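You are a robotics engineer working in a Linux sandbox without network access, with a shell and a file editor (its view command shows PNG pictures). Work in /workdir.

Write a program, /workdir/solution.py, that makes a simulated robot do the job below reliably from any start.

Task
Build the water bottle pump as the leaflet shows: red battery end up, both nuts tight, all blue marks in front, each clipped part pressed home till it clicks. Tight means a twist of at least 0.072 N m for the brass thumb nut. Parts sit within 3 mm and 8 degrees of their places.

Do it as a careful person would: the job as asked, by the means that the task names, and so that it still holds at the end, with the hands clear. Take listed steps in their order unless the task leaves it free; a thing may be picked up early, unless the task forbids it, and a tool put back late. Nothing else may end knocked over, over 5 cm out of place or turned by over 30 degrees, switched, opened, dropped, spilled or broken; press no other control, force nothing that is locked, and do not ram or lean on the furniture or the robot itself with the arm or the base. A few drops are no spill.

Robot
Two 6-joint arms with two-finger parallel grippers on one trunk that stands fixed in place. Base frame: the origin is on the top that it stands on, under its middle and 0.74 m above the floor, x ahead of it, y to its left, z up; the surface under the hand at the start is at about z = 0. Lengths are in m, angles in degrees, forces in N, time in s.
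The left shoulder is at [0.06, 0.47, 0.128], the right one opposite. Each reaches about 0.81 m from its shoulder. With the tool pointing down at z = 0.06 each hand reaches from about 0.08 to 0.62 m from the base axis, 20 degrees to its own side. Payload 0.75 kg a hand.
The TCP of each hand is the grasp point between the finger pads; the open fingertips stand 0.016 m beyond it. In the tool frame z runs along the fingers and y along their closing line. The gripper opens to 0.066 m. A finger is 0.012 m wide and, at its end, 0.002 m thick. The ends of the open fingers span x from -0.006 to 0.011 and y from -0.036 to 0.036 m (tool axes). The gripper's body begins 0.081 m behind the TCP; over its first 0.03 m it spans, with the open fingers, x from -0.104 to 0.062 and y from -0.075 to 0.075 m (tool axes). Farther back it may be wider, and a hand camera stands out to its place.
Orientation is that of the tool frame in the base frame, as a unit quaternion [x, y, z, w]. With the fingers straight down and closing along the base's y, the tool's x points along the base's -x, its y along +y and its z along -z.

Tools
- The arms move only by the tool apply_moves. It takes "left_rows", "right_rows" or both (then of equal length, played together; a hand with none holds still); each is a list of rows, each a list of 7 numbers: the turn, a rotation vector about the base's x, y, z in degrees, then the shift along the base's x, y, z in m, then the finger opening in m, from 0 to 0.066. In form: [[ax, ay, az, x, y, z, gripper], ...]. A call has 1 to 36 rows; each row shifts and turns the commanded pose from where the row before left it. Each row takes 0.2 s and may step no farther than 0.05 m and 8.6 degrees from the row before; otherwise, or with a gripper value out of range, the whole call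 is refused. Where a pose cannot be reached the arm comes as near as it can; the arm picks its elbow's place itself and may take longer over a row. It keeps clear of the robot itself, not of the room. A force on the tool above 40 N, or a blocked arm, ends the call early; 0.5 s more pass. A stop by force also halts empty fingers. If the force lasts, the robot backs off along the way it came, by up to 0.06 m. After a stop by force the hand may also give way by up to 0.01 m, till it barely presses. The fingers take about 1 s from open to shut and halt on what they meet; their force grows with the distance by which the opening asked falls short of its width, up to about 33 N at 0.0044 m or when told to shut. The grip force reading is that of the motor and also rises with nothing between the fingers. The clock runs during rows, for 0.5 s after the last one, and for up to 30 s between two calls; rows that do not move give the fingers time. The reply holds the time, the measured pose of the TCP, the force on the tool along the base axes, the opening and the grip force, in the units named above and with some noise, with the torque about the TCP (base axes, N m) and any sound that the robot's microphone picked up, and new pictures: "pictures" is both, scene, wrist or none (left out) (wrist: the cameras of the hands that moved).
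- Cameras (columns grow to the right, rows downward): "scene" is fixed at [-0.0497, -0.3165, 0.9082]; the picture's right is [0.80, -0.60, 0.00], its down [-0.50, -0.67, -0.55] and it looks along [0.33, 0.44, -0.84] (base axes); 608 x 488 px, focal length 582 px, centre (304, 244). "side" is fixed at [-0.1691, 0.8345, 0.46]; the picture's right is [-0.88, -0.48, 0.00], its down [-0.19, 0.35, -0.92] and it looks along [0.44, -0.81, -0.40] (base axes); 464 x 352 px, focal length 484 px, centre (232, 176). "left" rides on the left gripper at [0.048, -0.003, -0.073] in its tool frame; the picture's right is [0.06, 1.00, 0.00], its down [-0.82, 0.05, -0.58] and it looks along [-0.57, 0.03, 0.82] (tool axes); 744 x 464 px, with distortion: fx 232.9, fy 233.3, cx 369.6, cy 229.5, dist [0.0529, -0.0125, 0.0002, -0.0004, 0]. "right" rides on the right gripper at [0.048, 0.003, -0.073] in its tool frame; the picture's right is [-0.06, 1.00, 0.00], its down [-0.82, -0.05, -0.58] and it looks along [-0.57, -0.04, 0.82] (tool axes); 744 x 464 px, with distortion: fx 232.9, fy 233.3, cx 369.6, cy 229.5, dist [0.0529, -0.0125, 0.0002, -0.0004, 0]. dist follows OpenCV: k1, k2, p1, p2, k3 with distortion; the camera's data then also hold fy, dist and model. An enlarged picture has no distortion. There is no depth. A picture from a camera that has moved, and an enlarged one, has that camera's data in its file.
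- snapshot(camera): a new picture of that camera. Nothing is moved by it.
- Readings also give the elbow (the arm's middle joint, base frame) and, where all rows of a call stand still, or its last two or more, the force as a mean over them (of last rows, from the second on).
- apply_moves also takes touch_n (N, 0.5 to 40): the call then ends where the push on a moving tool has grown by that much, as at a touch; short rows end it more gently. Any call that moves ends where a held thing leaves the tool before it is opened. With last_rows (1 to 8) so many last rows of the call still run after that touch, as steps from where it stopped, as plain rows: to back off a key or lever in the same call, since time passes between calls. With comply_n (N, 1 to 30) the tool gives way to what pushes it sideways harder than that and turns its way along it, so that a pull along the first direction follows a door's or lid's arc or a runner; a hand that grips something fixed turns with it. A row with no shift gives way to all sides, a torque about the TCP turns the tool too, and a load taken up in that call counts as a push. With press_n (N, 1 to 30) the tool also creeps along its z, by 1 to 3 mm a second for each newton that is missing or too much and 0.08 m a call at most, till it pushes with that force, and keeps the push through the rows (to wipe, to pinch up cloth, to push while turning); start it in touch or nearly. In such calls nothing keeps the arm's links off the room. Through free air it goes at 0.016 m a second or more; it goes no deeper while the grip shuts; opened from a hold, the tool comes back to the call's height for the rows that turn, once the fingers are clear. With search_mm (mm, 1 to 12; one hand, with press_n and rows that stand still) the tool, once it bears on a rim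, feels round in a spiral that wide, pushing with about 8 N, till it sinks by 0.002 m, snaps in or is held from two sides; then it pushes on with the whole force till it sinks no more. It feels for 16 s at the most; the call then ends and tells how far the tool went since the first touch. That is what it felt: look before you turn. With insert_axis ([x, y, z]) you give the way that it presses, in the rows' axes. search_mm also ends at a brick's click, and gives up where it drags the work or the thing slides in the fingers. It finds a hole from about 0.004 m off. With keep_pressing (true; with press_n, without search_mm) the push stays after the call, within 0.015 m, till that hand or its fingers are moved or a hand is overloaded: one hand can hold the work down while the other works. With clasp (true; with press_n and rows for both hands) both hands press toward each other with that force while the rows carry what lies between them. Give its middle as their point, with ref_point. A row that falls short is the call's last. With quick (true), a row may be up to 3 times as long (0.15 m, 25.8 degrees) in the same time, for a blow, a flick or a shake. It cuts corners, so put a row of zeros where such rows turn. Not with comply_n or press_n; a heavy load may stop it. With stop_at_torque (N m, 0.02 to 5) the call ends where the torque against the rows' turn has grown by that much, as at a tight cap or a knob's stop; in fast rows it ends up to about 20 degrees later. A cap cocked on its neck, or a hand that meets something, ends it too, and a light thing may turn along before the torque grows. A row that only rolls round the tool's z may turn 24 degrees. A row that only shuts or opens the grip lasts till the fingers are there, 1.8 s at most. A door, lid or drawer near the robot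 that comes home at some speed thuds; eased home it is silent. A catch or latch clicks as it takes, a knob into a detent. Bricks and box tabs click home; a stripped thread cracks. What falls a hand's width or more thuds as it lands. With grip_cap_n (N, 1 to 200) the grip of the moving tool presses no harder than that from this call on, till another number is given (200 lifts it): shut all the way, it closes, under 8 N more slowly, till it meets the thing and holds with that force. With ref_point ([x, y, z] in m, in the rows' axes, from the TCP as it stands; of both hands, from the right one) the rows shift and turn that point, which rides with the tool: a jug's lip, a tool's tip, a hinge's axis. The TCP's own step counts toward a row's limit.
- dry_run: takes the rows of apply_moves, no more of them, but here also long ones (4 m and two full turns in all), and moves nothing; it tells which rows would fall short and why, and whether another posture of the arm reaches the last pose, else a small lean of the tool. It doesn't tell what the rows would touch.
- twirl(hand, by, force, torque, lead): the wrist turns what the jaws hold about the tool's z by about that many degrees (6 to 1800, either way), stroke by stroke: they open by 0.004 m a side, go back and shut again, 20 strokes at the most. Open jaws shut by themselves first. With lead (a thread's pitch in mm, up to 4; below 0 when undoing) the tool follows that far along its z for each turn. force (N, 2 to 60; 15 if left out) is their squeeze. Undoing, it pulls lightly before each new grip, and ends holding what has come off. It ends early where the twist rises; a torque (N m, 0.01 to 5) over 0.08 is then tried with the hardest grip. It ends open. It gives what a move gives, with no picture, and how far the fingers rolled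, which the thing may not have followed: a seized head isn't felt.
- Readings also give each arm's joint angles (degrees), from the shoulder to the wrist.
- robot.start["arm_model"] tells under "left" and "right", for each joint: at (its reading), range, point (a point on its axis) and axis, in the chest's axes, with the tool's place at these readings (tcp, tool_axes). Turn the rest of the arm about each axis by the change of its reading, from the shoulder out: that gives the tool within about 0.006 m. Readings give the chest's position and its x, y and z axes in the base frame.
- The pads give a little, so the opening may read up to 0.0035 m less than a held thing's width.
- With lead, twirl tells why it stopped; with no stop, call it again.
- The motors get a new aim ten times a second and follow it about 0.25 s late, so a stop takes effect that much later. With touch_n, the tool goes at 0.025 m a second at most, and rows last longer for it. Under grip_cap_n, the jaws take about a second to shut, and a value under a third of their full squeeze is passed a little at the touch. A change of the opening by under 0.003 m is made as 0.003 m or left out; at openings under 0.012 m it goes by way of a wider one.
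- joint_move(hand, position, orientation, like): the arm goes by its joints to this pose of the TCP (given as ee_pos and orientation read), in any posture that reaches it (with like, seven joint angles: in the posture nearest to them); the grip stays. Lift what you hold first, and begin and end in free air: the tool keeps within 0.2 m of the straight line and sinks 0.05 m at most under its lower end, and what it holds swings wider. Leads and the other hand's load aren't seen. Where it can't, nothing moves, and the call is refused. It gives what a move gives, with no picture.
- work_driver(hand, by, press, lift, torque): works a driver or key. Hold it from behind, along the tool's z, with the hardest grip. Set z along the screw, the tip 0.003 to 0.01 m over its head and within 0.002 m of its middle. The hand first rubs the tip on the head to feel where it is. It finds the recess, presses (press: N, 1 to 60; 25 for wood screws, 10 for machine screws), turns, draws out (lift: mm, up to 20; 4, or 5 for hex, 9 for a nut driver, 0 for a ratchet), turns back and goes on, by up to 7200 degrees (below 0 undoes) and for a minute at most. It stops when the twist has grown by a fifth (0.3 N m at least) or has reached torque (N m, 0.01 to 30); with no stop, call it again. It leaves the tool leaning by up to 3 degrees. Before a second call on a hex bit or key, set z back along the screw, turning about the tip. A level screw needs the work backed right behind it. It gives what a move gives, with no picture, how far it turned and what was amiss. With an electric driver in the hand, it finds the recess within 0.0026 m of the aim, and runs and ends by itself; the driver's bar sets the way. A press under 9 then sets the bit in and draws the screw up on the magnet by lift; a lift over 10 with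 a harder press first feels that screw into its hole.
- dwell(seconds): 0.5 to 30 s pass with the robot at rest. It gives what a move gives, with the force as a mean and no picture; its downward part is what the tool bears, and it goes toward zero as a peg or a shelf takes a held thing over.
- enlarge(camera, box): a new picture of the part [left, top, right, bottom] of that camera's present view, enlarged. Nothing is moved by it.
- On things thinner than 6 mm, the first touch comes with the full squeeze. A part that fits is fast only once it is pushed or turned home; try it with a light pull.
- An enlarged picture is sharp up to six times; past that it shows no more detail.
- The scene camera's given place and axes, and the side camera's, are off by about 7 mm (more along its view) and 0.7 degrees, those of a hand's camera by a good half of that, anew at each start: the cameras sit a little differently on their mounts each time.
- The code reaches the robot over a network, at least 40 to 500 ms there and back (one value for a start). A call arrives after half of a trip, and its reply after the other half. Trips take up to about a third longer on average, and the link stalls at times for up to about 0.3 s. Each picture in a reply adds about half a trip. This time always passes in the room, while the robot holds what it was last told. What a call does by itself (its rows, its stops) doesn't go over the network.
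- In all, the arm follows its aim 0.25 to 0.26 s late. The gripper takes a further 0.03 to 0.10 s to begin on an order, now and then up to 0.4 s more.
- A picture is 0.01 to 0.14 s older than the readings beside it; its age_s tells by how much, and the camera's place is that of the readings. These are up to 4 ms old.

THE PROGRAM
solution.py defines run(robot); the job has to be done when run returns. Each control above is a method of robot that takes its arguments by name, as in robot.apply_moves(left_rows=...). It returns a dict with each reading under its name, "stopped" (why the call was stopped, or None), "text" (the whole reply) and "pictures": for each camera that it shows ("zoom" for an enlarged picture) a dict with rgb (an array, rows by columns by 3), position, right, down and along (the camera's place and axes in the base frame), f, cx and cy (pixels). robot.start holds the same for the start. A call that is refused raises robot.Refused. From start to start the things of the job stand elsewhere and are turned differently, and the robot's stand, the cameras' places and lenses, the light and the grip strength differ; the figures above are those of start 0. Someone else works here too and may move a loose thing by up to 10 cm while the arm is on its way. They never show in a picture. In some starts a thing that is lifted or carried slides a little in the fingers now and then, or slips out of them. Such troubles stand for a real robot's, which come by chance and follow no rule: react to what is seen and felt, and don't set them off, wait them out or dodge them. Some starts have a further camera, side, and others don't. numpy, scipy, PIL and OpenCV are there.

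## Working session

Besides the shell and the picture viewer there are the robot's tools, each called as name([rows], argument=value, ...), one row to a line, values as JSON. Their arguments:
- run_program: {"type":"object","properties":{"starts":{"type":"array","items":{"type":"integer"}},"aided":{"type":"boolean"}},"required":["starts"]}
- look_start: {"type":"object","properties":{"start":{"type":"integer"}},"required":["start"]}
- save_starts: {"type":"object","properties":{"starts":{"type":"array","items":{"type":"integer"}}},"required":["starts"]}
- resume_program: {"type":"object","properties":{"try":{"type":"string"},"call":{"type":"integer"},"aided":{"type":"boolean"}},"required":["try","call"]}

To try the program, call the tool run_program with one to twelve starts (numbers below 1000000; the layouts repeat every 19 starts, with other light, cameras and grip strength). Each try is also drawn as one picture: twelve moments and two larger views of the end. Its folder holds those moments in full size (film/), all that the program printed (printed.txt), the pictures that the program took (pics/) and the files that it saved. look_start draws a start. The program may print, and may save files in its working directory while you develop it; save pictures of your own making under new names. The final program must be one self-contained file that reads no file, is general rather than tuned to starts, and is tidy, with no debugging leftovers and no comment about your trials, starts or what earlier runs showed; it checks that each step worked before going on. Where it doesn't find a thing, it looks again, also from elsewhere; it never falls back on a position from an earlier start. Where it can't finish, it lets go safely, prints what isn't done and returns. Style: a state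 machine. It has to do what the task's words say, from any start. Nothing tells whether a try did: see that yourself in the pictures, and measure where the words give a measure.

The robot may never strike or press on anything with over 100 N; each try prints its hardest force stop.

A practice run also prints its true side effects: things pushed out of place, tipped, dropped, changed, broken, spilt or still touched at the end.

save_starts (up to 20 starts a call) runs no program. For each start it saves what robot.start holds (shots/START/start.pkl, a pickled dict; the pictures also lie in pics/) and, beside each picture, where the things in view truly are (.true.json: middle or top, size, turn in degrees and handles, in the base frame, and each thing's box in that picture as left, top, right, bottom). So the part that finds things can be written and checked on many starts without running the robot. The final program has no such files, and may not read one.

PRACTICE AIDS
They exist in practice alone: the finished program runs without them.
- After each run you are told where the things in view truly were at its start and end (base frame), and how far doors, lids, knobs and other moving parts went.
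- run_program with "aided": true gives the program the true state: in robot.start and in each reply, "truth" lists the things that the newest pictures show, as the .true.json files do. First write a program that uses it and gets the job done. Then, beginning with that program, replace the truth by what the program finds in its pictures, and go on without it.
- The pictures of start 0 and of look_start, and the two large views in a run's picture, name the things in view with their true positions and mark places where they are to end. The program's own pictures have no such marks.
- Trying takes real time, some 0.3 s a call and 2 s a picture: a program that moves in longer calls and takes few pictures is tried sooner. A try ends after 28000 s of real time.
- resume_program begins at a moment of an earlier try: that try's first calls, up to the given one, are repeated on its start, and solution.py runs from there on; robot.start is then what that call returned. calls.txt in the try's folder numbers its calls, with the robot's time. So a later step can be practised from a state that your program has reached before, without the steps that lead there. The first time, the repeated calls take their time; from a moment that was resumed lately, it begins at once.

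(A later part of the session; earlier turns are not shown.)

```bash
cd /workdir; cat src/g_find.py
```

```text
# ---------------------------------------------------------------------------
# Finding loose parts
# ---------------------------------------------------------------------------

# The cues in the order of search, each with the size of its spots.
CUES = {"green": 0.04, "red": 0.015, "sky": 0.03, "brass": 0.014, "cream": 0.024, "dark": 0.056, None: 0.024}
WORK_AREA = Hulls(lofted((-9, -330, 185, -480, 375), (25, -330, 185, -480, 375)))
CLUTTER_POINTS = [Hulls(zone).points for zone in CLUTTER]
STANDS = [points[points[:, 2] < 0.12] for points in (Hulls(zone).points for zone in TRUNK)]


def floor_height(frame, point):
    """The height of the board or, beside it, of the table."""
    return frame[2, 3] - BOARD_TOP * (BOARD.distance(apply(inv(frame), [point]) * [1, 1, 0])[0] > 1 * MM)


def floor_scale(view, frame):
    """Pixels per metre on the board in the middle of a view."""
    return view.f * view.ray(complex(*view.clear.shape[::-1]) / 2)[2] / (frame[2, 3] - view.eye[2])


def silhouette(view, bodies, margin):
    """A mask of the bodies, wider by so many pixels."""
    mask = np.zeros_like(view.clear)
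    for body in bodies:
        for solid in body.shape.solids:
            corners = apply(solid.at, solid.rims[0]) if solid.rims.size else solid.box
            cv2.fillConvexPoly(mask, view.outline(apply(body.T, corners)), 1)
    return cv2.dilate(mask, np.ones((3 + 2 * int(margin),) * 2))


def unexplained(view, cue, frame, known):
    """How much each pixel of the work area shows of a paint or, without one, of edges, apart from the known bodies."""
    free, scale = np.zeros_like(view.clear), floor_scale(view, frame)
    cv2.fillConvexPoly(free, view.outline(apply(frame, WORK_AREA.points)), 1)
    for points in [apply(frame, zone) for zone in CLUTTER_POINTS] + STANDS:
        cv2.fillConvexPoly(free, view.outline(points), 0)
    free *= cv2.erode(view.clear, np.ones((7, 7))) * (1 - silhouette(view, known[1:], 1.5 * MM * scale))
    if cue:
        return free * likeness(log_colour(cv2.blur(view.rgb, (3, 3))) - view.grey, cue).astype(np.float32)
    rims = apply(frame @ BOARD.solids[0].at, BOARD.solids[0].rims[0]).reshape(2, -1, 3)
    cv2.polylines(free, [view.outline(rim) for rim in rims], True, 0, 4 + int(1.5 * MM * scale))
    return cv2.dilate(free * (norm(view.levels[0]) > 0.6), np.ones((1 + int(1.2 * MM * scale),) * 2))


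def clues(marks, size):
    """Strengths and pixels of the spots, about so many pixels wide, where the marks are densest."""
    density, found = cv2.GaussianBlur(marks[::2, ::2], (0, 0), 0.19 * size), []
    while len(found) < 5 and density.max() > 0.2:
        row, column = np.unravel_index(density.argmax(), density.shape)
        found.append((density.max(), 2 * complex(column, row)))
        cv2.circle(density, (int(column), int(row)), int(0.6 * size), 0, -1)
    return found


def explained_share(view, marks, pixel, body):
    """How much of the patch of marks at a pixel a body accounts for."""
    scale = view.scale(body.middle)
    labels = cv2.connectedComponents(np.uint8(cv2.GaussianBlur(marks, (0, 0), 4 * MM * scale) > 0.17))[1]
    patch = marks * (labels == labels[int(pixel.imag), int(pixel.real)])
    return (patch * silhouette(view, [body], 2 * MM * scale)).sum() / (patch.sum() + 1)


def placings(kind, frame, view, ray):
    """Scores and poses of ways in which the kind could lie with its telling paint on the ray."""
    shape = kind.shape
    anchors = [shape.points[shape.paints == kind.cue].mean(0)] if kind.cue else [
        part.mean(0) for part in np.array_split(shape.points, int(1 + shape.radius / 0.02))]
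    reach = 4 * MM + (0.45 if kind.cue in (None, "dark") else 0.25) * shape.radius
    for tilt in kind.tilts:
        yaws = 1 if kind.round and tilt % 180 == 0 else int(np.clip(shape.radius / 0.0012, 12, 36))
        for yaw in np.arange(yaws) * 360 / yaws:
            edges = None
            for anchor in anchors:
                T = turn(EZ, yaw) @ turn(EY, tilt) @ shift(*-anchor)
                height, place = -apply(T, shape.hull)[:, 2].min(), frame[:3, 3]
                for _ in range(2):
                    place = view.eye + ray * (floor_height(frame, place) + height - view.eye[2]) / ray[2]
                T = shift(*place) @ T
                if edges is None:
                    edges, origin = visible_edges(view, [Body(shape, T)], most=80, border=300), T[:3, 3]
                if edges.shape[1] > 8:
                    for score, move in best_shifts(view, edges[0] + T[:3, 3] - origin, edges[1], reach):
                        yield score * edges.shape[1] ** 0.2, shift(*(move - ray * move[2] / ray[2])) @ T


def fit_part(views, shape, T, spread, reach, others, **options):
    """Fit a part about its middle; the score tells how well both its edges and its paints match."""
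    middle = shift(*shape.middle)
    fit = fit_bodies(views, [Body(shape, T)], T @ middle, spread, reach, others, **options)
    fit.T = fit.T @ inv(middle)
    fit.score *= paint_match(views, Body(shape, fit.T), others) ** 0.7
    return fit


def ranged(views, shape, T, ray):
    """T moved along a ray to where the views agree with it best."""
    steps, scores = np.arange(-0.022, 0.012, 0.001), 0
    for view in views:
        points, tangents = visible_edges(view, [Body(shape, T)], most=110, border=300)
        if len(points):
            edges = view.blurred(0.5 * MM * view.scale(T[:3, 3]))
            scores += response(edges, *view.trace(points + steps[:, None, None] * ray, tangents)).mean(1)
    return shift(*steps[np.argmax(scores - 2 * np.abs(steps))] * ray) @ T


def merit(fit):
    """A fit's worth beside fits of other shapes or poses: the more edges it explains, the better."""
    return fit.score * (fit.count / fit.views) ** 0.25


def recognise(views, kind, frame, known, ray):
    """The best fit of the kind to what the first view shows along the ray; the other views have to agree."""
    shape, view = kind.shape, views[0]
    starts = sorted(placings(kind, frame, view, ray), key=lambda start: -start[0])[:16]
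    starts.sort(key=lambda start: -start[0] * (0.2 + paint_match([view], Body(shape, start[1]))))
    best = Fit(None, 0.0, 0, None)
    for _, T in starts[:6]:
        middle = apply(T, shape.middle)
        seconds = [other for other in views[1:] if other.shows(ball(middle, 0.4 * shape.radius)).all()][:2]
        near = [body for body in known[1:] if any(in_line(body, other.eye, middle, shape.radius) for other in (view, *seconds))]
        fit = fit_part([view], shape, T, spread_of(7, [6, 6, 4]), 0.15 * shape.radius, near, tries=2, guesses=12)
        if seconds and fit.score > 0.6 * best.score + 0.1:
            T = ranged(seconds, shape, fit.T, unit(middle - view.eye))
            fit = fit_part([view, *seconds], shape, T, spread_of(10, 6), 0, near)
        best = max(best, fit, key=merit)
    return best


def settled(views, shape, fit, others):
    """The fit again, but level, if the part as good as lies or stands level."""
    up = fit.T[2, :3]
    level = unit(up * (np.abs(up) > 0.12))
    if shape is SPOUT or angle(up, level) < 1e-3:
        return fit
    T = shift(*apply(fit.T, shape.middle)) @ pose(fit.T[:3, :3] @ swing(level, up)) @ shift(*-shape.middle)
    again = fit_part(views, shape, T, spread_of([0.02, 0.02, 2], 1), 0, others)
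    return again if again.score > 0.93 * fit.score else fit


def in_line(body, eye, target, radius):
    """Whether a body may hide some of a ball round the target."""
    ray = unit(target - eye)
    along = np.clip((body.middle - eye) @ ray, 0, norm(target - eye))
    return norm(body.middle - eye - along * ray) < body.shape.radius + radius


TILES = [(x, y, 0) for y, way in ((0.26, 1), (0, -1), (-0.26, 1)) for x in (-0.19, -0.04, 0.11)[::way]]
SLANTS = [EZ, *(rot(EZ * way * DEG) @ unit(np.array([-0.5, 0, 1])) for way in (0, 120, 240))]


class Scout(Cell):
    """A cell that can find its parts."""

    def nearest_arm(self, target):
        return min(self.arms, key=lambda arm: norm(target - arm.chain.shoulder))

    def look(self, arm, target, radius, distance, cost, leans=STEEP):
        """A view of a ball round the target; `cost` rates the camera's attitudes and its directions from the target."""
        self.park(self.other(arm))
        obstacles = self.obstacles(arm=arm)
        for farther in (0, 0.04, 0.1):
            poses, q = self.viewpoints(arm, target, distance + farther, leans)
            costs = cost(poses[:, :3, :3], unit((poses @ arm.calibration.mount)[:, :3, 3] - target))
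            q = q[np.argsort(costs + 0.15 * np.abs(q - arm.q).max(1))[:150]]
            if self.travel(arm, (goal for goal in q if obstacles.arm_gap(arm, goal) > 0.012), must=farther == 0.1):
                return arm.view(ball(target, radius))

    def overlook(self, target, slant=EZ):
        """A wide view of the table round the target."""
        return self.look(self.nearest_arm(target), target, 0.105, 0.38,
                         lambda R, ways: 2 * norm(ways - slant) - 0.7 * np.abs(R[:, 1, 1]))

    def is_doubted(self, place):
        return any(norm(place - old) < 0.02 for old in self.doubted)

    def identify(self, views, choosy=True):
        """Give the missing parts the poses that best explain spots in the views; if `choosy`, not at doubted places."""
        keep(views, "identify", [(p.name, p.T) for p in self.parts], self.frame)
        for cue, size in CUES.items():
            tried = []
            while len(tried) < 12 and (missing := {part.name: part for part in self.missing() if part.kind.cue == cue}):
                known = self.bodies()
                marks = {view: unexplained(view, cue, self.frame, known) for view in views}
                spots = [(strength * view.centrality(pixel), view, pixel) for view in views
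                         for strength, pixel in clues(marks[view], size * floor_scale(view, self.frame))
                         if not any(view is old and abs(pixel - old_pixel) < 25 for old, old_pixel in tried)]
                if not spots:
                    break
                _, view, pixel = max(spots, key=lambda spot: spot[0])
                tried.append((view, pixel))
                ordered, rated = sorted(views, key=lambda other: other is not view), []
                for part in missing.values():
                    fit = recognise(ordered, part.kind, self.frame, known, view.ray(pixel))
                    if fit.score > 0.2 and not (choosy and fit.score < 0.55 and self.is_doubted(apply(fit.T, part.shape.middle))):
                        share = explained_share(view, marks[view], pixel, Body(part.shape, fit.T))
                        trace("identify", part.name, fit.score, fit.views, share, fit.T[:3, 3] / MM)
                        fit.score *= 0.6 + 0.4 * share
                        rated.append((merit(fit) * (1 + share), fit, part))
                if rated:
                    _, fit, part = max(rated, key=lambda rating: rating[0])
                    if fit.score > 0.32:
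                        trace("identified", part.name)
                        part.T, part.mark_seen = fit.T, False

    def missing(self):
        return [part for part in self.parts if part.T is None]

    def survey(self):
        self.identify([self.overlook(apply(self.frame, tile)) for tile in TILES])
        self.fence(CLUTTER)

    def search(self, part, focus):
        """Look for a missing part, from the focus outward and then again from other sides."""
        tiles = sorted(apply(self.frame, TILES), key=lambda tile: norm(tile - focus))
        for slant in SLANTS:
            for target in [focus * [1, 1, 0], *tiles]:
                self.identify([self.overlook(target, slant)], choosy=slant is SLANTS[0])
                if part.T is not None:
                    return
        raise Trouble(f"the {part.name} is nowhere to be seen")

    def screens(self, arm, without):
        """What may hide things from an arm's camera."""
        return [self.other(arm).hand, *(body for body in self.bodies()[1:] if body not in without)]

    def close_ups(self, arm, body, target, radius, steep=True):
        """Two views, from well apart, of a ball round the target, with as little as may be hiding the body."""
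        leans, slope = (STEEP, 0.83) if steep else (SHALLOW, 0.45)
        screens = [other for other in self.screens(arm, [body]) if norm(other.middle - body.middle) < other.shape.radius + 0.1]
        points = apply(body.T, body.shape.hull[::len(body.shape.hull) // 9])
        views = []

        def cost(R, ways):
            eyes, spots = np.repeat(target + 0.25 * ways, len(points), axis=0), np.tile(points, (len(ways), 1))
            hidden = np.zeros(len(spots), bool)
            for screen in screens:
                hidden |= screen.hides(spots, eyes)
            return (3 * hidden.reshape(len(ways), -1).mean(1) + 1.5 * np.abs(ways[:, 2] - slope)
                    + sum(2.2 * np.maximum(0.83 - norm(np.cross(ways, unit(view.eye - target))), 0) for view in views))

        for _ in range(2):
            views.append(self.look(arm, target, radius, 0.11 + 1.6 * radius, cost, leans))
        return views

    def inspect(self, part):
        """Measure a loose part's pose closely, anew if it is off the pictures' middle; seek it if it is not there at all."""
        others = self.bodies([part])
        for _ in range(3):
            middle, arm = part.middle, self.nearest_arm(part.middle)
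            views = self.close_ups(arm, part, middle, part.shape.radius + 0.012)
            fits = [fit_part(views, part.shape, part.T, spread_of(10, 4), 6 * MM, others[1:], guesses=12),
                    *(recognise(views[::way], part.kind, self.frame, others, unit(middle - views[::way][0].eye)) for way in (1, -1))]
            fit = settled(views, part.shape, max(fits, key=lambda fit: merit(fit) * fit.views ** 0.25), others[1:])
            trace("inspect", part.name, fit.score, np.array([f.score for f in fits]), (apply(fit.T, part.shape.middle) - middle) / MM, fit.T[2, :3])
            keep(views, "inspect", part.name, fit.T)
            if fit.score < (0.28 if self.is_doubted(middle) else 0.4):
                part.T, self.doubted = None, [*self.doubted, middle]
                self.search(part, middle)
                raise Trouble(f"the {part.name} was not where it was expected")
            part.T = fit.T
            if fit.views == 2 and norm(part.middle - middle) < 0.015:
                break
        if part.name == "shell":
            self.find_mark(arm, part, views)

    def find_mark(self, arm, part, views):
        """The shell looks the same four ways round but for its blue mark, which may be out of sight."""
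        sides, part.mark_seen = [side for side in (part.T, part.T @ turn(EZ, 180)) if side[2, 0] < 0.5], False
        for aside, side in itertools.product((0, 40, -40), sides):
            outward = -side[:3, 0]
            face = part.middle + SHELL.high[0] * outward
            view = max(views, key=lambda view: unit(view.eye - face) @ outward)
            if aside or unit(view.eye - face) @ outward < 0.3:
                slant = unit(rot(EZ * aside * DEG) @ outward + EZ)
                view = self.look(arm, face, 0.07, 0.25, lambda R, ways: 2 * norm(ways - slant))
            for T in (side, side @ SHELL_TURNS[1]):
                blue = likeness(view.colours(apply(T, SHELL_MARK)), "blue").mean()
                trace("mark", blue, unit(view.eye - face) @ outward)
                keep([view], "mark", part.name, T)
                if blue > 0.3:
                    part.T, part.mark_seen = T, True
                    return
            if len(sides) == 1:
                return
```

```bash
cd /workdir; cat src/h_plan.py src/i_handle.py
```

```text
# ---------------------------------------------------------------------------
# Planning: which hand takes a part how, and where it has to be put down on the way
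# ---------------------------------------------------------------------------

STANDOFF, HEADROOM = 0.032, 0.014
SPINS = np.array([turn(EZ, spin) for spin in range(0, 360, 15)])
MEETINGS = np.vstack([shift(*spot) @ attitudes(0, 20, 40, 65, 90)[k::2] @ pose(DOWN)
                      for k, spot in enumerate([(0.27, 0.03, 0.28), (0.3, 0.12, 0.31)])])
SHOVE_STEP = 0.012
HERE, SEAT = 0, 1


def tilts(tools):
    return np.arccos(np.clip(-tools[..., 2, 2], -1, 1)) / (45 * DEG)


def posture_costs(arm, tools):
    """What speaks against tool poses: their tilt, and a lack of room for the joints."""
    lowest = (tools[..., 2, :3] @ np.vstack(PALM).T).min(-1) + tools[..., 2, 3]
    room = np.zeros_like(lowest)
    possible = (lowest > 4 * MM) & (tilts(tools) < 1.6)
    if possible.any():
        room[possible] = arm.joints(tools[possible])[1]
    return np.where(room > 3 * DEG, 0.3 * tilts(tools) ** 2 + np.exp(-np.abs(room) / (9 * DEG)), np.inf)


def hands_gap(given, taken):
    """The room between a hand that holds a part and the hand that comes to take it."""
    giver = Body(hand_hulls(round(given.width / MM + 8)), given.T)
    takers = [Body(hand_hulls(round(taken.width / MM + 14)), taken.T @ shift(z=-back)) for back in (0, 0.015, 0.03)]
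    return min(one.distance(apply(other.T, other.shape.points)).min()
               for taker in takers for one, other in itertools.permutations((giver, taker)))


@dataclass
class Touch:
    """A hand on a part whose pose is T, and how wide the hand opens there."""
    arm: Arm
    grasp: Grasp
    T: np.ndarray
    at_seat: bool = False
    in_air: bool = False
    opening: float = 0.0

    @property
    def tool(self):
        return self.T @ self.grasp.T


class Planner:
    """The cheapest chain of grasps from where a part is to its seat; room is only checked along promising chains.

    Costs are kept for each station (a pose of the part), pair (an arm with a grasp) and spin (a symmetry of the part)."""

    REGRASP = 0.9

    def __init__(self, cell, part, seat):
        self.cell, self.part, self.obstacles = cell, part, cell.obstacles([part])
        # A shell whose mark has not been seen has to be put down and looked at on the way.
        self.unsure = part.name == "shell" and not part.mark_seen
        holder = next((arm for arm in cell.arms if arm.part is part), None)
        grounded = [holder.load.T if holder else part.T, seat, *self.rests([turn(EY, tilt) for tilt in part.kind.rests])]
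        meetings = MEETINGS @ shift(*-part.shape.middle) if part.kind.passed and not self.unsure else ()
        self.stations = np.array([*grounded, *meetings])
        self.in_air = np.arange(len(self.stations)) >= len(grounded)
        self.spins = SPINS if part.kind.round else SHELL_TURNS[:1 + self.unsure]
        self.grasps = ([replace(holder.grasp, T=inv(holder.hold), cost=0)] if holder else []) + part.kind.grasps
        self.pairs = list(itertools.product(cell.arms, self.grasps))
        self.takers = np.flatnonzero([grasp.final for _, grasp in self.pairs])
        self.clashes = np.array([[0 if giver is not taker and taken.final and not given.final else np.inf
                                  for taker, taken in self.pairs] for giver, given in self.pairs])
        self.costs, self.checked = self.rough_costs(np.arange(len(self.stations))), {}
        if holder:
            held = cell.arms.index(holder) * len(self.grasps)
            self.costs[HERE], self.costs[:, len(self.grasps) - held] = np.inf, np.inf
            self.costs[HERE, held, 0], self.checked[HERE, held, 0] = 0, None

    def rests(self, ways_up):
        """Poses in which the part could be put down, each of some ways up, at a few free spots."""
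        frame, shape, spots = self.cell.frame, self.part.shape, []
        grid = apply(frame, level_grid((-0.21, 0.08), (-0.24, 0.25), 0.015))
        gaps = norm((grid[:, None] - self.obstacles.cells)[..., :2]).min(1)
        stretch = np.max([norm((grid - arm.chain.shoulder)[:, :2]) for arm in self.cell.arms], axis=0)
        for spot in grid[np.argsort(0.4 * stretch - np.minimum(gaps, shape.radius + 0.04) + 0.3 * np.abs(grid[:, 0] - 0.25))]:
            heights = {floor_height(frame, point) for point in ball(spot, 0.5 * shape.radius + 0.008)}
            if len(heights) == 1 and all(norm(spot - other) > 0.06 for other in spots):
                spots.append(np.r_[spot[:2], heights.pop()])
            if len(spots) == 7:
                break
        for way_up in ways_up:
            for yaw in range(0, 1 if self.part.kind.round and way_up[2, 2] == 1 else 360, 20):
                T = turn(EZ, yaw) @ way_up @ shift(*-shape.middle)
                T = shift(z=-apply(T, shape.hull)[:, 2].min()) @ T
                yield from (shift(*spot) @ T for spot in spots)

    def laying(self, arm):
        """A touch at which the part that an arm holds comes down on a free spot, as flat as the hand can lay it."""
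        shape, ways_up = self.part.shape, {}
        for T in attitudes(0, 15, 30, 45, 60) @ pose(arm.hold[:3, :3]):
            ways_up.setdefault(tuple(T[2, :3].round(2)), T)
        for T in self.rests(sorted(ways_up.values(), key=lambda T: ((shape.middle - shape.hull) @ T[2, :3]).max())):
            touch = Touch(arm, self.grasps[0], T)
            if posture_costs(arm, touch.tool[None])[0] < 1 and self.is_free(T) and self.extra_cost(touch) < 1:
                return touch
        raise Trouble(f"there is no room to lay the {self.part.name} down")

    def rough_costs(self, stations):
        """The costs at some stations before the room round the hand is checked."""
        holds, costs, final, pinch = map(np.array, zip(*((grasp.T, grasp.cost, grasp.final, grasp.is_pinch) for grasp in self.grasps)))
        tools = self.stations[stations, None, None] @ self.spins @ holds[:, None]
        barred = (np.outer(stations == SEAT, ~final) | np.outer(stations == HERE, final & self.unsure)
                  | np.outer(self.in_air[stations], pinch))
        costs = np.where(barred, np.inf, costs)[..., None] + (stations == SEAT)[:, None, None] * tilts(tools) ** 2
        for snag in self.cell.snags:
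            costs += 0.7 * np.exp(-(((tools - snag) / [0.5, 0.5, 0.5, 0.06]) ** 2).sum((-1, -2)))
        return np.hstack([costs + posture_costs(arm, tools) for arm in self.cell.arms])

    def extra_cost(self, touch):
        """What the lack of room round a touch adds to its cost; this also chooses its opening."""
        arm, tool, obstacles = touch.arm, touch.tool, self.obstacles
        back, up = (0.02, HEADROOM + self.part.kind.entry * MM) if touch.at_seat else (STANDOFF, STANDOFF)
        if touch.at_seat and arm.part and touch.grasp is self.grasps[0]:
            tool, up = shift(z=2.5 * MM) @ tool, up - 2.5 * MM
        way = np.array([shift(z=2 * MM) @ tool, *(T for t in (0.5, 1) for T in (tool @ shift(z=-t * back), shift(z=t * up) @ tool))])
        q, room = arm.joints(way)
        if room.min() < 2 * DEG or obstacles.forearm_gap(arm, q[0]) < 0:
            return np.inf
        best = np.inf
        for margin in np.array([3] if touch.at_seat else [7, 4.5, 2.5]) * MM:
            opening = float(np.clip(touch.grasp.width + 2 * margin, 0.013, WIDE_OPEN))
            margin = (opening - touch.grasp.width) / 2
            if 2 * np.exp(-margin / (2 * MM)) < best and obstacles.hand_gap(tool, opening, MM) > 0:
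                gaps = np.array([obstacles.hand_gap(T, opening, 0.012) for T in way])
                cost = 2 * np.exp(-min(margin, gaps[0] + MM, *gaps[1:]) / (2 * MM)) + 0.2 * np.exp(-gaps / (5 * MM)).sum()
                if gaps.min() > 0.7 * MM and cost < best:
                    best, touch.opening = cost, opening
        return max(0, best - (0.5 if touch.at_seat else 0.15))

    def is_free(self, T):
        return self.obstacles.body_gap(Body(self.part.shape, shift(z=4 * MM) @ T), 4 * MM) > 2.5 * MM

    def check(self, station, pair, spin):
        touch = Touch(*self.pairs[pair], self.stations[station] @ self.spins[spin], station == SEAT, self.in_air[station])
        self.checked[station, pair, spin] = touch
        if station > SEAT and not self.is_free(touch.T):
            self.costs[station] = np.inf
        else:
            self.costs[station, pair, spin] += self.extra_cost(touch)

    def cheapest(self):
        """The cost of the cheapest chain, and the stations and pairs along it."""
        edges = self.costs.min(2)
        meetings = self.in_air & np.isfinite(edges[:, self.takers] + edges[SEAT, self.takers]).any(1)
        passing = ((edges + edges[SEAT])[meetings][:, None, self.takers] + self.clashes[:, self.takers]).min(2)
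        to_go, steps = edges[SEAT], []
        for _ in range(3):
            offers = edges + np.where(self.in_air[:, None], edges[SEAT], to_go)
            via = edges + offers.min(1)[:, None] + self.REGRASP
            via[meetings] = edges[meetings] + passing + self.REGRASP
            via[HERE], via[SEAT] = np.inf, edges[SEAT]
            to_go = via.min(0)
            steps.insert(0, (via, offers))
        pair = (edges[HERE] + to_go).argmin()
        cost, chain = edges[HERE, pair] + to_go[pair], [(HERE, pair)]
        for via, offers in steps:
            station = via[:, pair].argmin()
            if station == SEAT:
                break
            chain.append((station, pair))
            pair = (offers[station] + (self.clashes[pair] if self.in_air[station] else 0)).argmin()
            chain.append((station, pair))
        return cost, chain + [(SEAT, pair)]

    def plan(self):
        """The touches along the cheapest way, taking hold and letting go in turn; none if there is no way."""
        while True:
            cost, chain = self.cheapest()
            if np.isinf(cost):
                trace("plan", self.part.name, cost)
                return []
            keys = [(station, pair, self.costs[station, pair].argmin()) for station, pair in chain]
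            unchecked = [key for key in keys if key not in self.checked]
            passing = tuple(pair for station, pair in chain if self.in_air[station])
            if passing and hands_gap(*(self.pairs[pair][1] for pair in passing)) < 4.5 * MM:
                self.clashes[passing] = np.inf
            elif not unchecked:
                trace("plan", self.part.name, cost, *(describe(self.checked[key]) for key in keys))
                return [self.checked[key] for key in keys]
            for key in unchecked:
                self.check(*key)

    def taking_cost(self, T, limit):
        """The least cost, up to a limit, of taking the part from a pose."""
        self.stations[HERE] = T
        costs = self.rough_costs(np.array([HERE]))[0]
        for pair, spin in zip(*np.unravel_index(costs.argsort(None), costs.shape)):
            if costs[pair, spin] < limit:
                limit = min(limit, costs[pair, spin] + self.extra_cost(Touch(*self.pairs[pair], T @ self.spins[spin])))
        return limit

    def pusher(self, contact, move):
        """A touch behind a point of the part from which the fingertips can push that point by a move, or None."""
        start, points, way = self.part.T, apply(self.part.T, self.part.shape.points), unit(move)
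        tools = shift(*contact) @ STEEP[STEEP[:, :3, 2] @ way > -0.1] @ shift(*-FINGERTIP)
        moves = np.array([shift(*mark * way) for mark in np.linspace(norm(move), -0.02, 5)])
        choices = [(cost, arm, tool) for arm in self.cell.arms
                   for cost, tool in zip(posture_costs(arm, moves[:, None] @ tools).max(0), tools) if cost < 1]
        for _, arm, tool in sorted(choices, key=lambda choice: choice[0] - choice[2][:3, 2] @ way + 0.5 * abs(choice[2][:3, 1] @ way)):
            touches = [Touch(arm, Grasp(inv(start) @ tool, 0, 0, False), move @ start) for move in moves]
            if all(self.extra_cost(touch) < 1.2 for touch in touches):
                if Body(hand_hulls(14), touches[-1].tool).distance(points).min() > 4 * MM:
                    return touches[-1]
        return None

    def pushed(self, way, aside):
        """The point of contact, its move and the part's pose, step by step, for a push that may pass `aside` of its middle."""
        T, points = self.part.T, apply(self.part.T, self.part.shape.points)
        levers = points - points.mean(0)
        lever = levers[np.argmin(levers @ way + 3 * norm(np.cross(levers, way) - aside * EZ) + (levers[:, 2] < -MM))]
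        contact, inertia = points.mean(0) + lever * [1, 1, 0.75], (levers[:, :2] ** 2).mean() + norm(lever[:2]) ** 2
        berth = min(self.cell.base.distance(points).min() - 2 * MM, 0.02)
        for length in np.arange(1, 10) * SHOVE_STEP:
            spin = rot(EZ * SHOVE_STEP * np.cross(lever, way)[2] / inertia * (aside != 0))
            T = shift(*contact + length * way) @ pose(spin) @ shift(*-contact - (length - SHOVE_STEP) * way) @ T
            lever = spin @ lever
            if not self.is_free(T) or self.cell.base.distance(apply(T, self.part.shape.hull)).min() < berth:
                return
            yield contact, length * way, T

    def shove(self):
        """The touch, the move and the new pose for pushing a low part to where it is much easier to take, or None."""
        start, shape, found = self.part.T, self.part.shape, None
        *width, height = np.ptp(apply(start, shape.hull), axis=0)
        best = self.taking_cost(start, 4) - 1.2 if height < max(width) else 0
        level = unit(max(start[:3, 1:3].T * [1, 1, 0], key=norm))
        for aside, slant, quarter in itertools.product((0, -0.45, 0.45), (0, -18, 18, -36, 36), range(4)):
            for contact, move, T in self.pushed(rot(EZ * (90 * quarter + slant) * DEG) @ level, aside * shape.radius):
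                drop = np.ptp([floor_height(self.cell.frame, point) for point in (self.part.middle, *ball(apply(T, shape.middle), 0.01))])
                effort = 6 * norm(move) + 0.01 * abs(slant) + 60 * drop
                if effort < best and (cost := effort + self.taking_cost(T, best - effort)) < best - 0.01:
                    if touch := self.pusher(contact, move + 5 * MM * unit(move)):
                        best, found = cost, (touch, move + 5 * MM * unit(move), T)
        if found:
            trace("shove", self.part.name, best, found[1] / MM, twist_between(start, found[2])[2] / DEG, describe(found[0]))
        return found


# ---------------------------------------------------------------------------
# Handling: taking parts up and putting them down
# ---------------------------------------------------------------------------

# By their odds: how far a part may have turned (degrees) and moved (mm) in the fingers, and how far (mm) it is sought.
SLIDES = {1.2: (3, 0.6, 3), 1.15: (0.3, 1.5, 4), 1: (8, 3, 8)}


class Handler(Scout):
    def clear_distance(self, arm, tool, way, least):
        """How far the tool has to go from a pose along a way to be well clear of things, as far as the arm reaches."""
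        obstacles, distances = self.obstacles([arm.part], arm), np.r_[least / 2, least + np.arange(0, 0.1, 0.008)]
        joints, room = arm.joints(np.array([shift(*distance * way) @ tool for distance in distances]))
        distances = distances[np.minimum.accumulate(room) > 0]
        gaps = np.array([obstacles.arm_gap(arm, q) for q in joints[:len(distances)]])
        gaps = np.minimum.accumulate((gaps - 0.08 * distances)[::-1])[::-1] + 0.08 * distances
        return max(zip(np.minimum(gaps, 8 * MM) - 0.03 * distances - (distances < least), distances), default=(0, 0))[1]

    def close_in(self, arm, tool, way, least, stop):
        """Travel to where the hand is clear before a pose, and go on along the way till `stop` is left."""
        self.park(self.other(arm))
        distance = self.clear_distance(arm, tool, -way, least)
        self.travel(arm, [arm.joints(shift(*-distance * way) @ tool)[0]])
        stops = np.linspace(max(distance - 0.008, stop), stop, 1 + max(0, int((distance - stop + 0.006) / 0.018)))
        arm.approach(tool, way, stops / MM)

    def back_off(self, arm, way, least):
        arm.slide(self.clear_distance(arm, arm.T, way, least) * way, free=False)

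    def take(self, part, touch):
        """Grip a part, after a last look whether it is still there, and lift it or have the other hand let go."""
        arm, giver, grasp, part.T = touch.arm, self.other(touch.arm), touch.grasp, touch.T
        arm.opening, way = touch.opening, touch.tool[:3, 2]
        self.close_in(arm, touch.tool, way, STANDOFF, 0.024)
        view = arm.view(ball(part.middle, part.shape.radius + 6 * MM))
        fit = fit_part([view], part.shape, part.T, spread_of(0.3, 0.4), 2 * MM, self.screens(arm, [part]))
        trace("last look", part.name, fit.score, fit.count, twist_between(part.T, fit.T) / UNITS)
        keep([view], "last", part.name, fit.T)
        if fit.score > 0.3:
            part.T = fit.T
        elif fit.count > 25:
            raise Trouble(f"the {part.name} has been moved")
        goal = part.T @ grasp.T
        arm.approach(goal, way, [15, 9, 4, 0])
        for _ in range(3):
            if (apply(goal, FINGERTIP) - apply(arm.T, FINGERTIP)) @ way > 0.8 * MM:
                arm.approach(goal, way, [-0.4])
        arm.relax()
        arm.grip(0)
        trace("gripped", arm.width / MM, grasp.width / MM, arm.reply[arm.name + "_grip_force"])
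        if arm.width < 0.5 * MM or abs(arm.width - grasp.width + MM) > 3.2 * MM:
            arm.grip(touch.opening)
            self.back_off(arm, -way, 0.02)
            raise Trouble(f"the fingers missed the {part.name}")
        # The closing fingers centre the part and square it up; the rest of the hand's offset stays.
        offset = twist_between(shift(*FINGERTIP), inv(arm.T) @ goal @ shift(*FINGERTIP)) * [0, 1, 0, 1, 0, 1]
        arm.part, arm.grasp = part, grasp
        arm.hold = nudged(shift(*FINGERTIP), offset) @ shift(*-FINGERTIP) @ inv(grasp.T)
        if giver.part:
            self.let_go(giver)
        else:
            self.back_off(arm, EZ, 0.02)
        self.measure_hold(arm)

    def measure_hold(self, arm, views=()):
        """Find how the part sits in the fingers, where it may have slid.

        Views of the other hand have the last word, except on a nut, which the fingers mostly hide from them."""
        part = arm.part
        if arm.width < 0.5 * MM:
            raise Trouble(f"the {part.name} has slipped out of the fingers")
        own = arm.view(ball(arm.load.middle, part.shape.radius + 7 * MM))
        askew, lever = 5 if arm.grasp.is_pinch else 1, arm.load.middle - apply(arm.T, FINGERTIP - 4 * MM * EZ)
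        fits = [fit_part([own], part.shape, arm.load.T, spread_of([askew, turned, askew / 2], [moved, 0.3, moved], arm.T[:3, :3], lever),
                         reach * MM, [], guesses=4 * reach) for turned, moved, reach in SLIDES.values()]
        merits, seconds = np.array([odds * merit(fit) for odds, fit in zip(SLIDES, fits)]), fits
        if views:
            screens = self.screens(self.other(arm), [])
            seconds = [max((fit_part(views[::way], part.shape, fit.T, spread_of(1.5, 1.2), 5 * MM, screens, guesses=6) for way in (1, -1)),
                           key=merit) for fit in fits]
            merits *= [merit(fit) for fit in seconds]
        first, second = fits[merits.argmax()], seconds[merits.argmax()]
        T = nudged(first.T, twist_between(first.T, second.T) * (0.4 if part.name == "nut" else 1))
        trace("gauge" if views else "hold", part.name, merits / merits[0], second.score, second.count, twist_between(arm.hold, inv(arm.T) @ T) / UNITS, arm.width / MM)
        keep([*views, own], "gauge" if views else "hold", part.name, T)
        arm.hold = inv(arm.T) @ T

    def let_go(self, arm):
        """Open the fingers so that they have as much room inside as outside, and draw the hand back."""
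        obstacles, way = self.obstacles([arm.part], arm), [arm.T @ shift(z=-back * MM) for back in (4, 12, 24)]

        def merit_of(opening):
            gap = min(obstacles.hand_gap(T, opening, 0.01) for T in way)
            return min(gap, (opening - arm.width) / 2) + 0.1 * opening

        arm.relax()
        arm.grip(max(np.clip(arm.width + np.array([6, 9, 13, 20]) * MM, 0.013, WIDE_OPEN), key=merit_of))
        if arm.part:
            arm.part.T, arm.part = arm.load.T, None
        self.back_off(arm, -arm.T[:3, 2], 0.02)

    def sink(self, arm, point, place):
        """Lower a point of the tool toward a place till it bears on something; tell how far above the place that is."""
        step, free = 4 * MM, None
        while True:
            miss = place - apply(arm.T, point)
            arm.slide(-step * EZ, 0.03, np.r_[0, 0, 0, miss[:2], 0], point, free=False)
            height = apply(arm.T, point)[2] - place[2]
            advance = -miss[2] - height
            free = arm.force[2] if free is None else free
            trace("  sink", step / MM, (apply(arm.T, point) - place) / MM, arm.force, arm.heard)
            if height < -2.5 * MM or arm.force[2] > free + 8 or advance < 1.2 * MM and step > 6 * MM:
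                return height
            step = 6.5 * MM if advance < 1.2 * MM else np.clip(min(1.5 * advance, height), 4 * MM, 9 * MM)

    def put_down(self, touch):
        arm = touch.arm
        self.close_in(arm, touch.tool, -EZ, 0.02, 0.012)
        self.measure_hold(arm)
        goal = touch.T @ inv(arm.hold)
        arm.approach(goal, -EZ, [8, 5, 2])
        self.sink(arm, FINGERTIP, apply(goal, FINGERTIP))
        self.let_go(arm)

    def shove(self, part, touch, move, T):
        arm, start = touch.arm, part.T
        arm.opening = touch.opening
        self.close_in(arm, touch.tool, touch.tool[:3, 2], STANDOFF, 0)
        part.T = T
        arm.approach(shift(*move) @ start @ touch.grasp.T, unit(move), np.linspace(norm(move) / MM, 0, 2 + int(norm(move) / 0.02)))
        self.back_off(arm, -arm.T[:3, 2], 0.02)

    def hand_over(self, given, taken):
        giver, part = given.arm, given.arm.part
        self.park(taken.arm)
        self.travel(giver, [giver.joints(given.tool)[0]])
        self.measure_hold(giver, self.close_ups(taken.arm, giver.load, giver.load.middle, part.shape.radius + 0.012, steep=False))
        taken.T = giver.load.T
        self.take(part, taken)
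```

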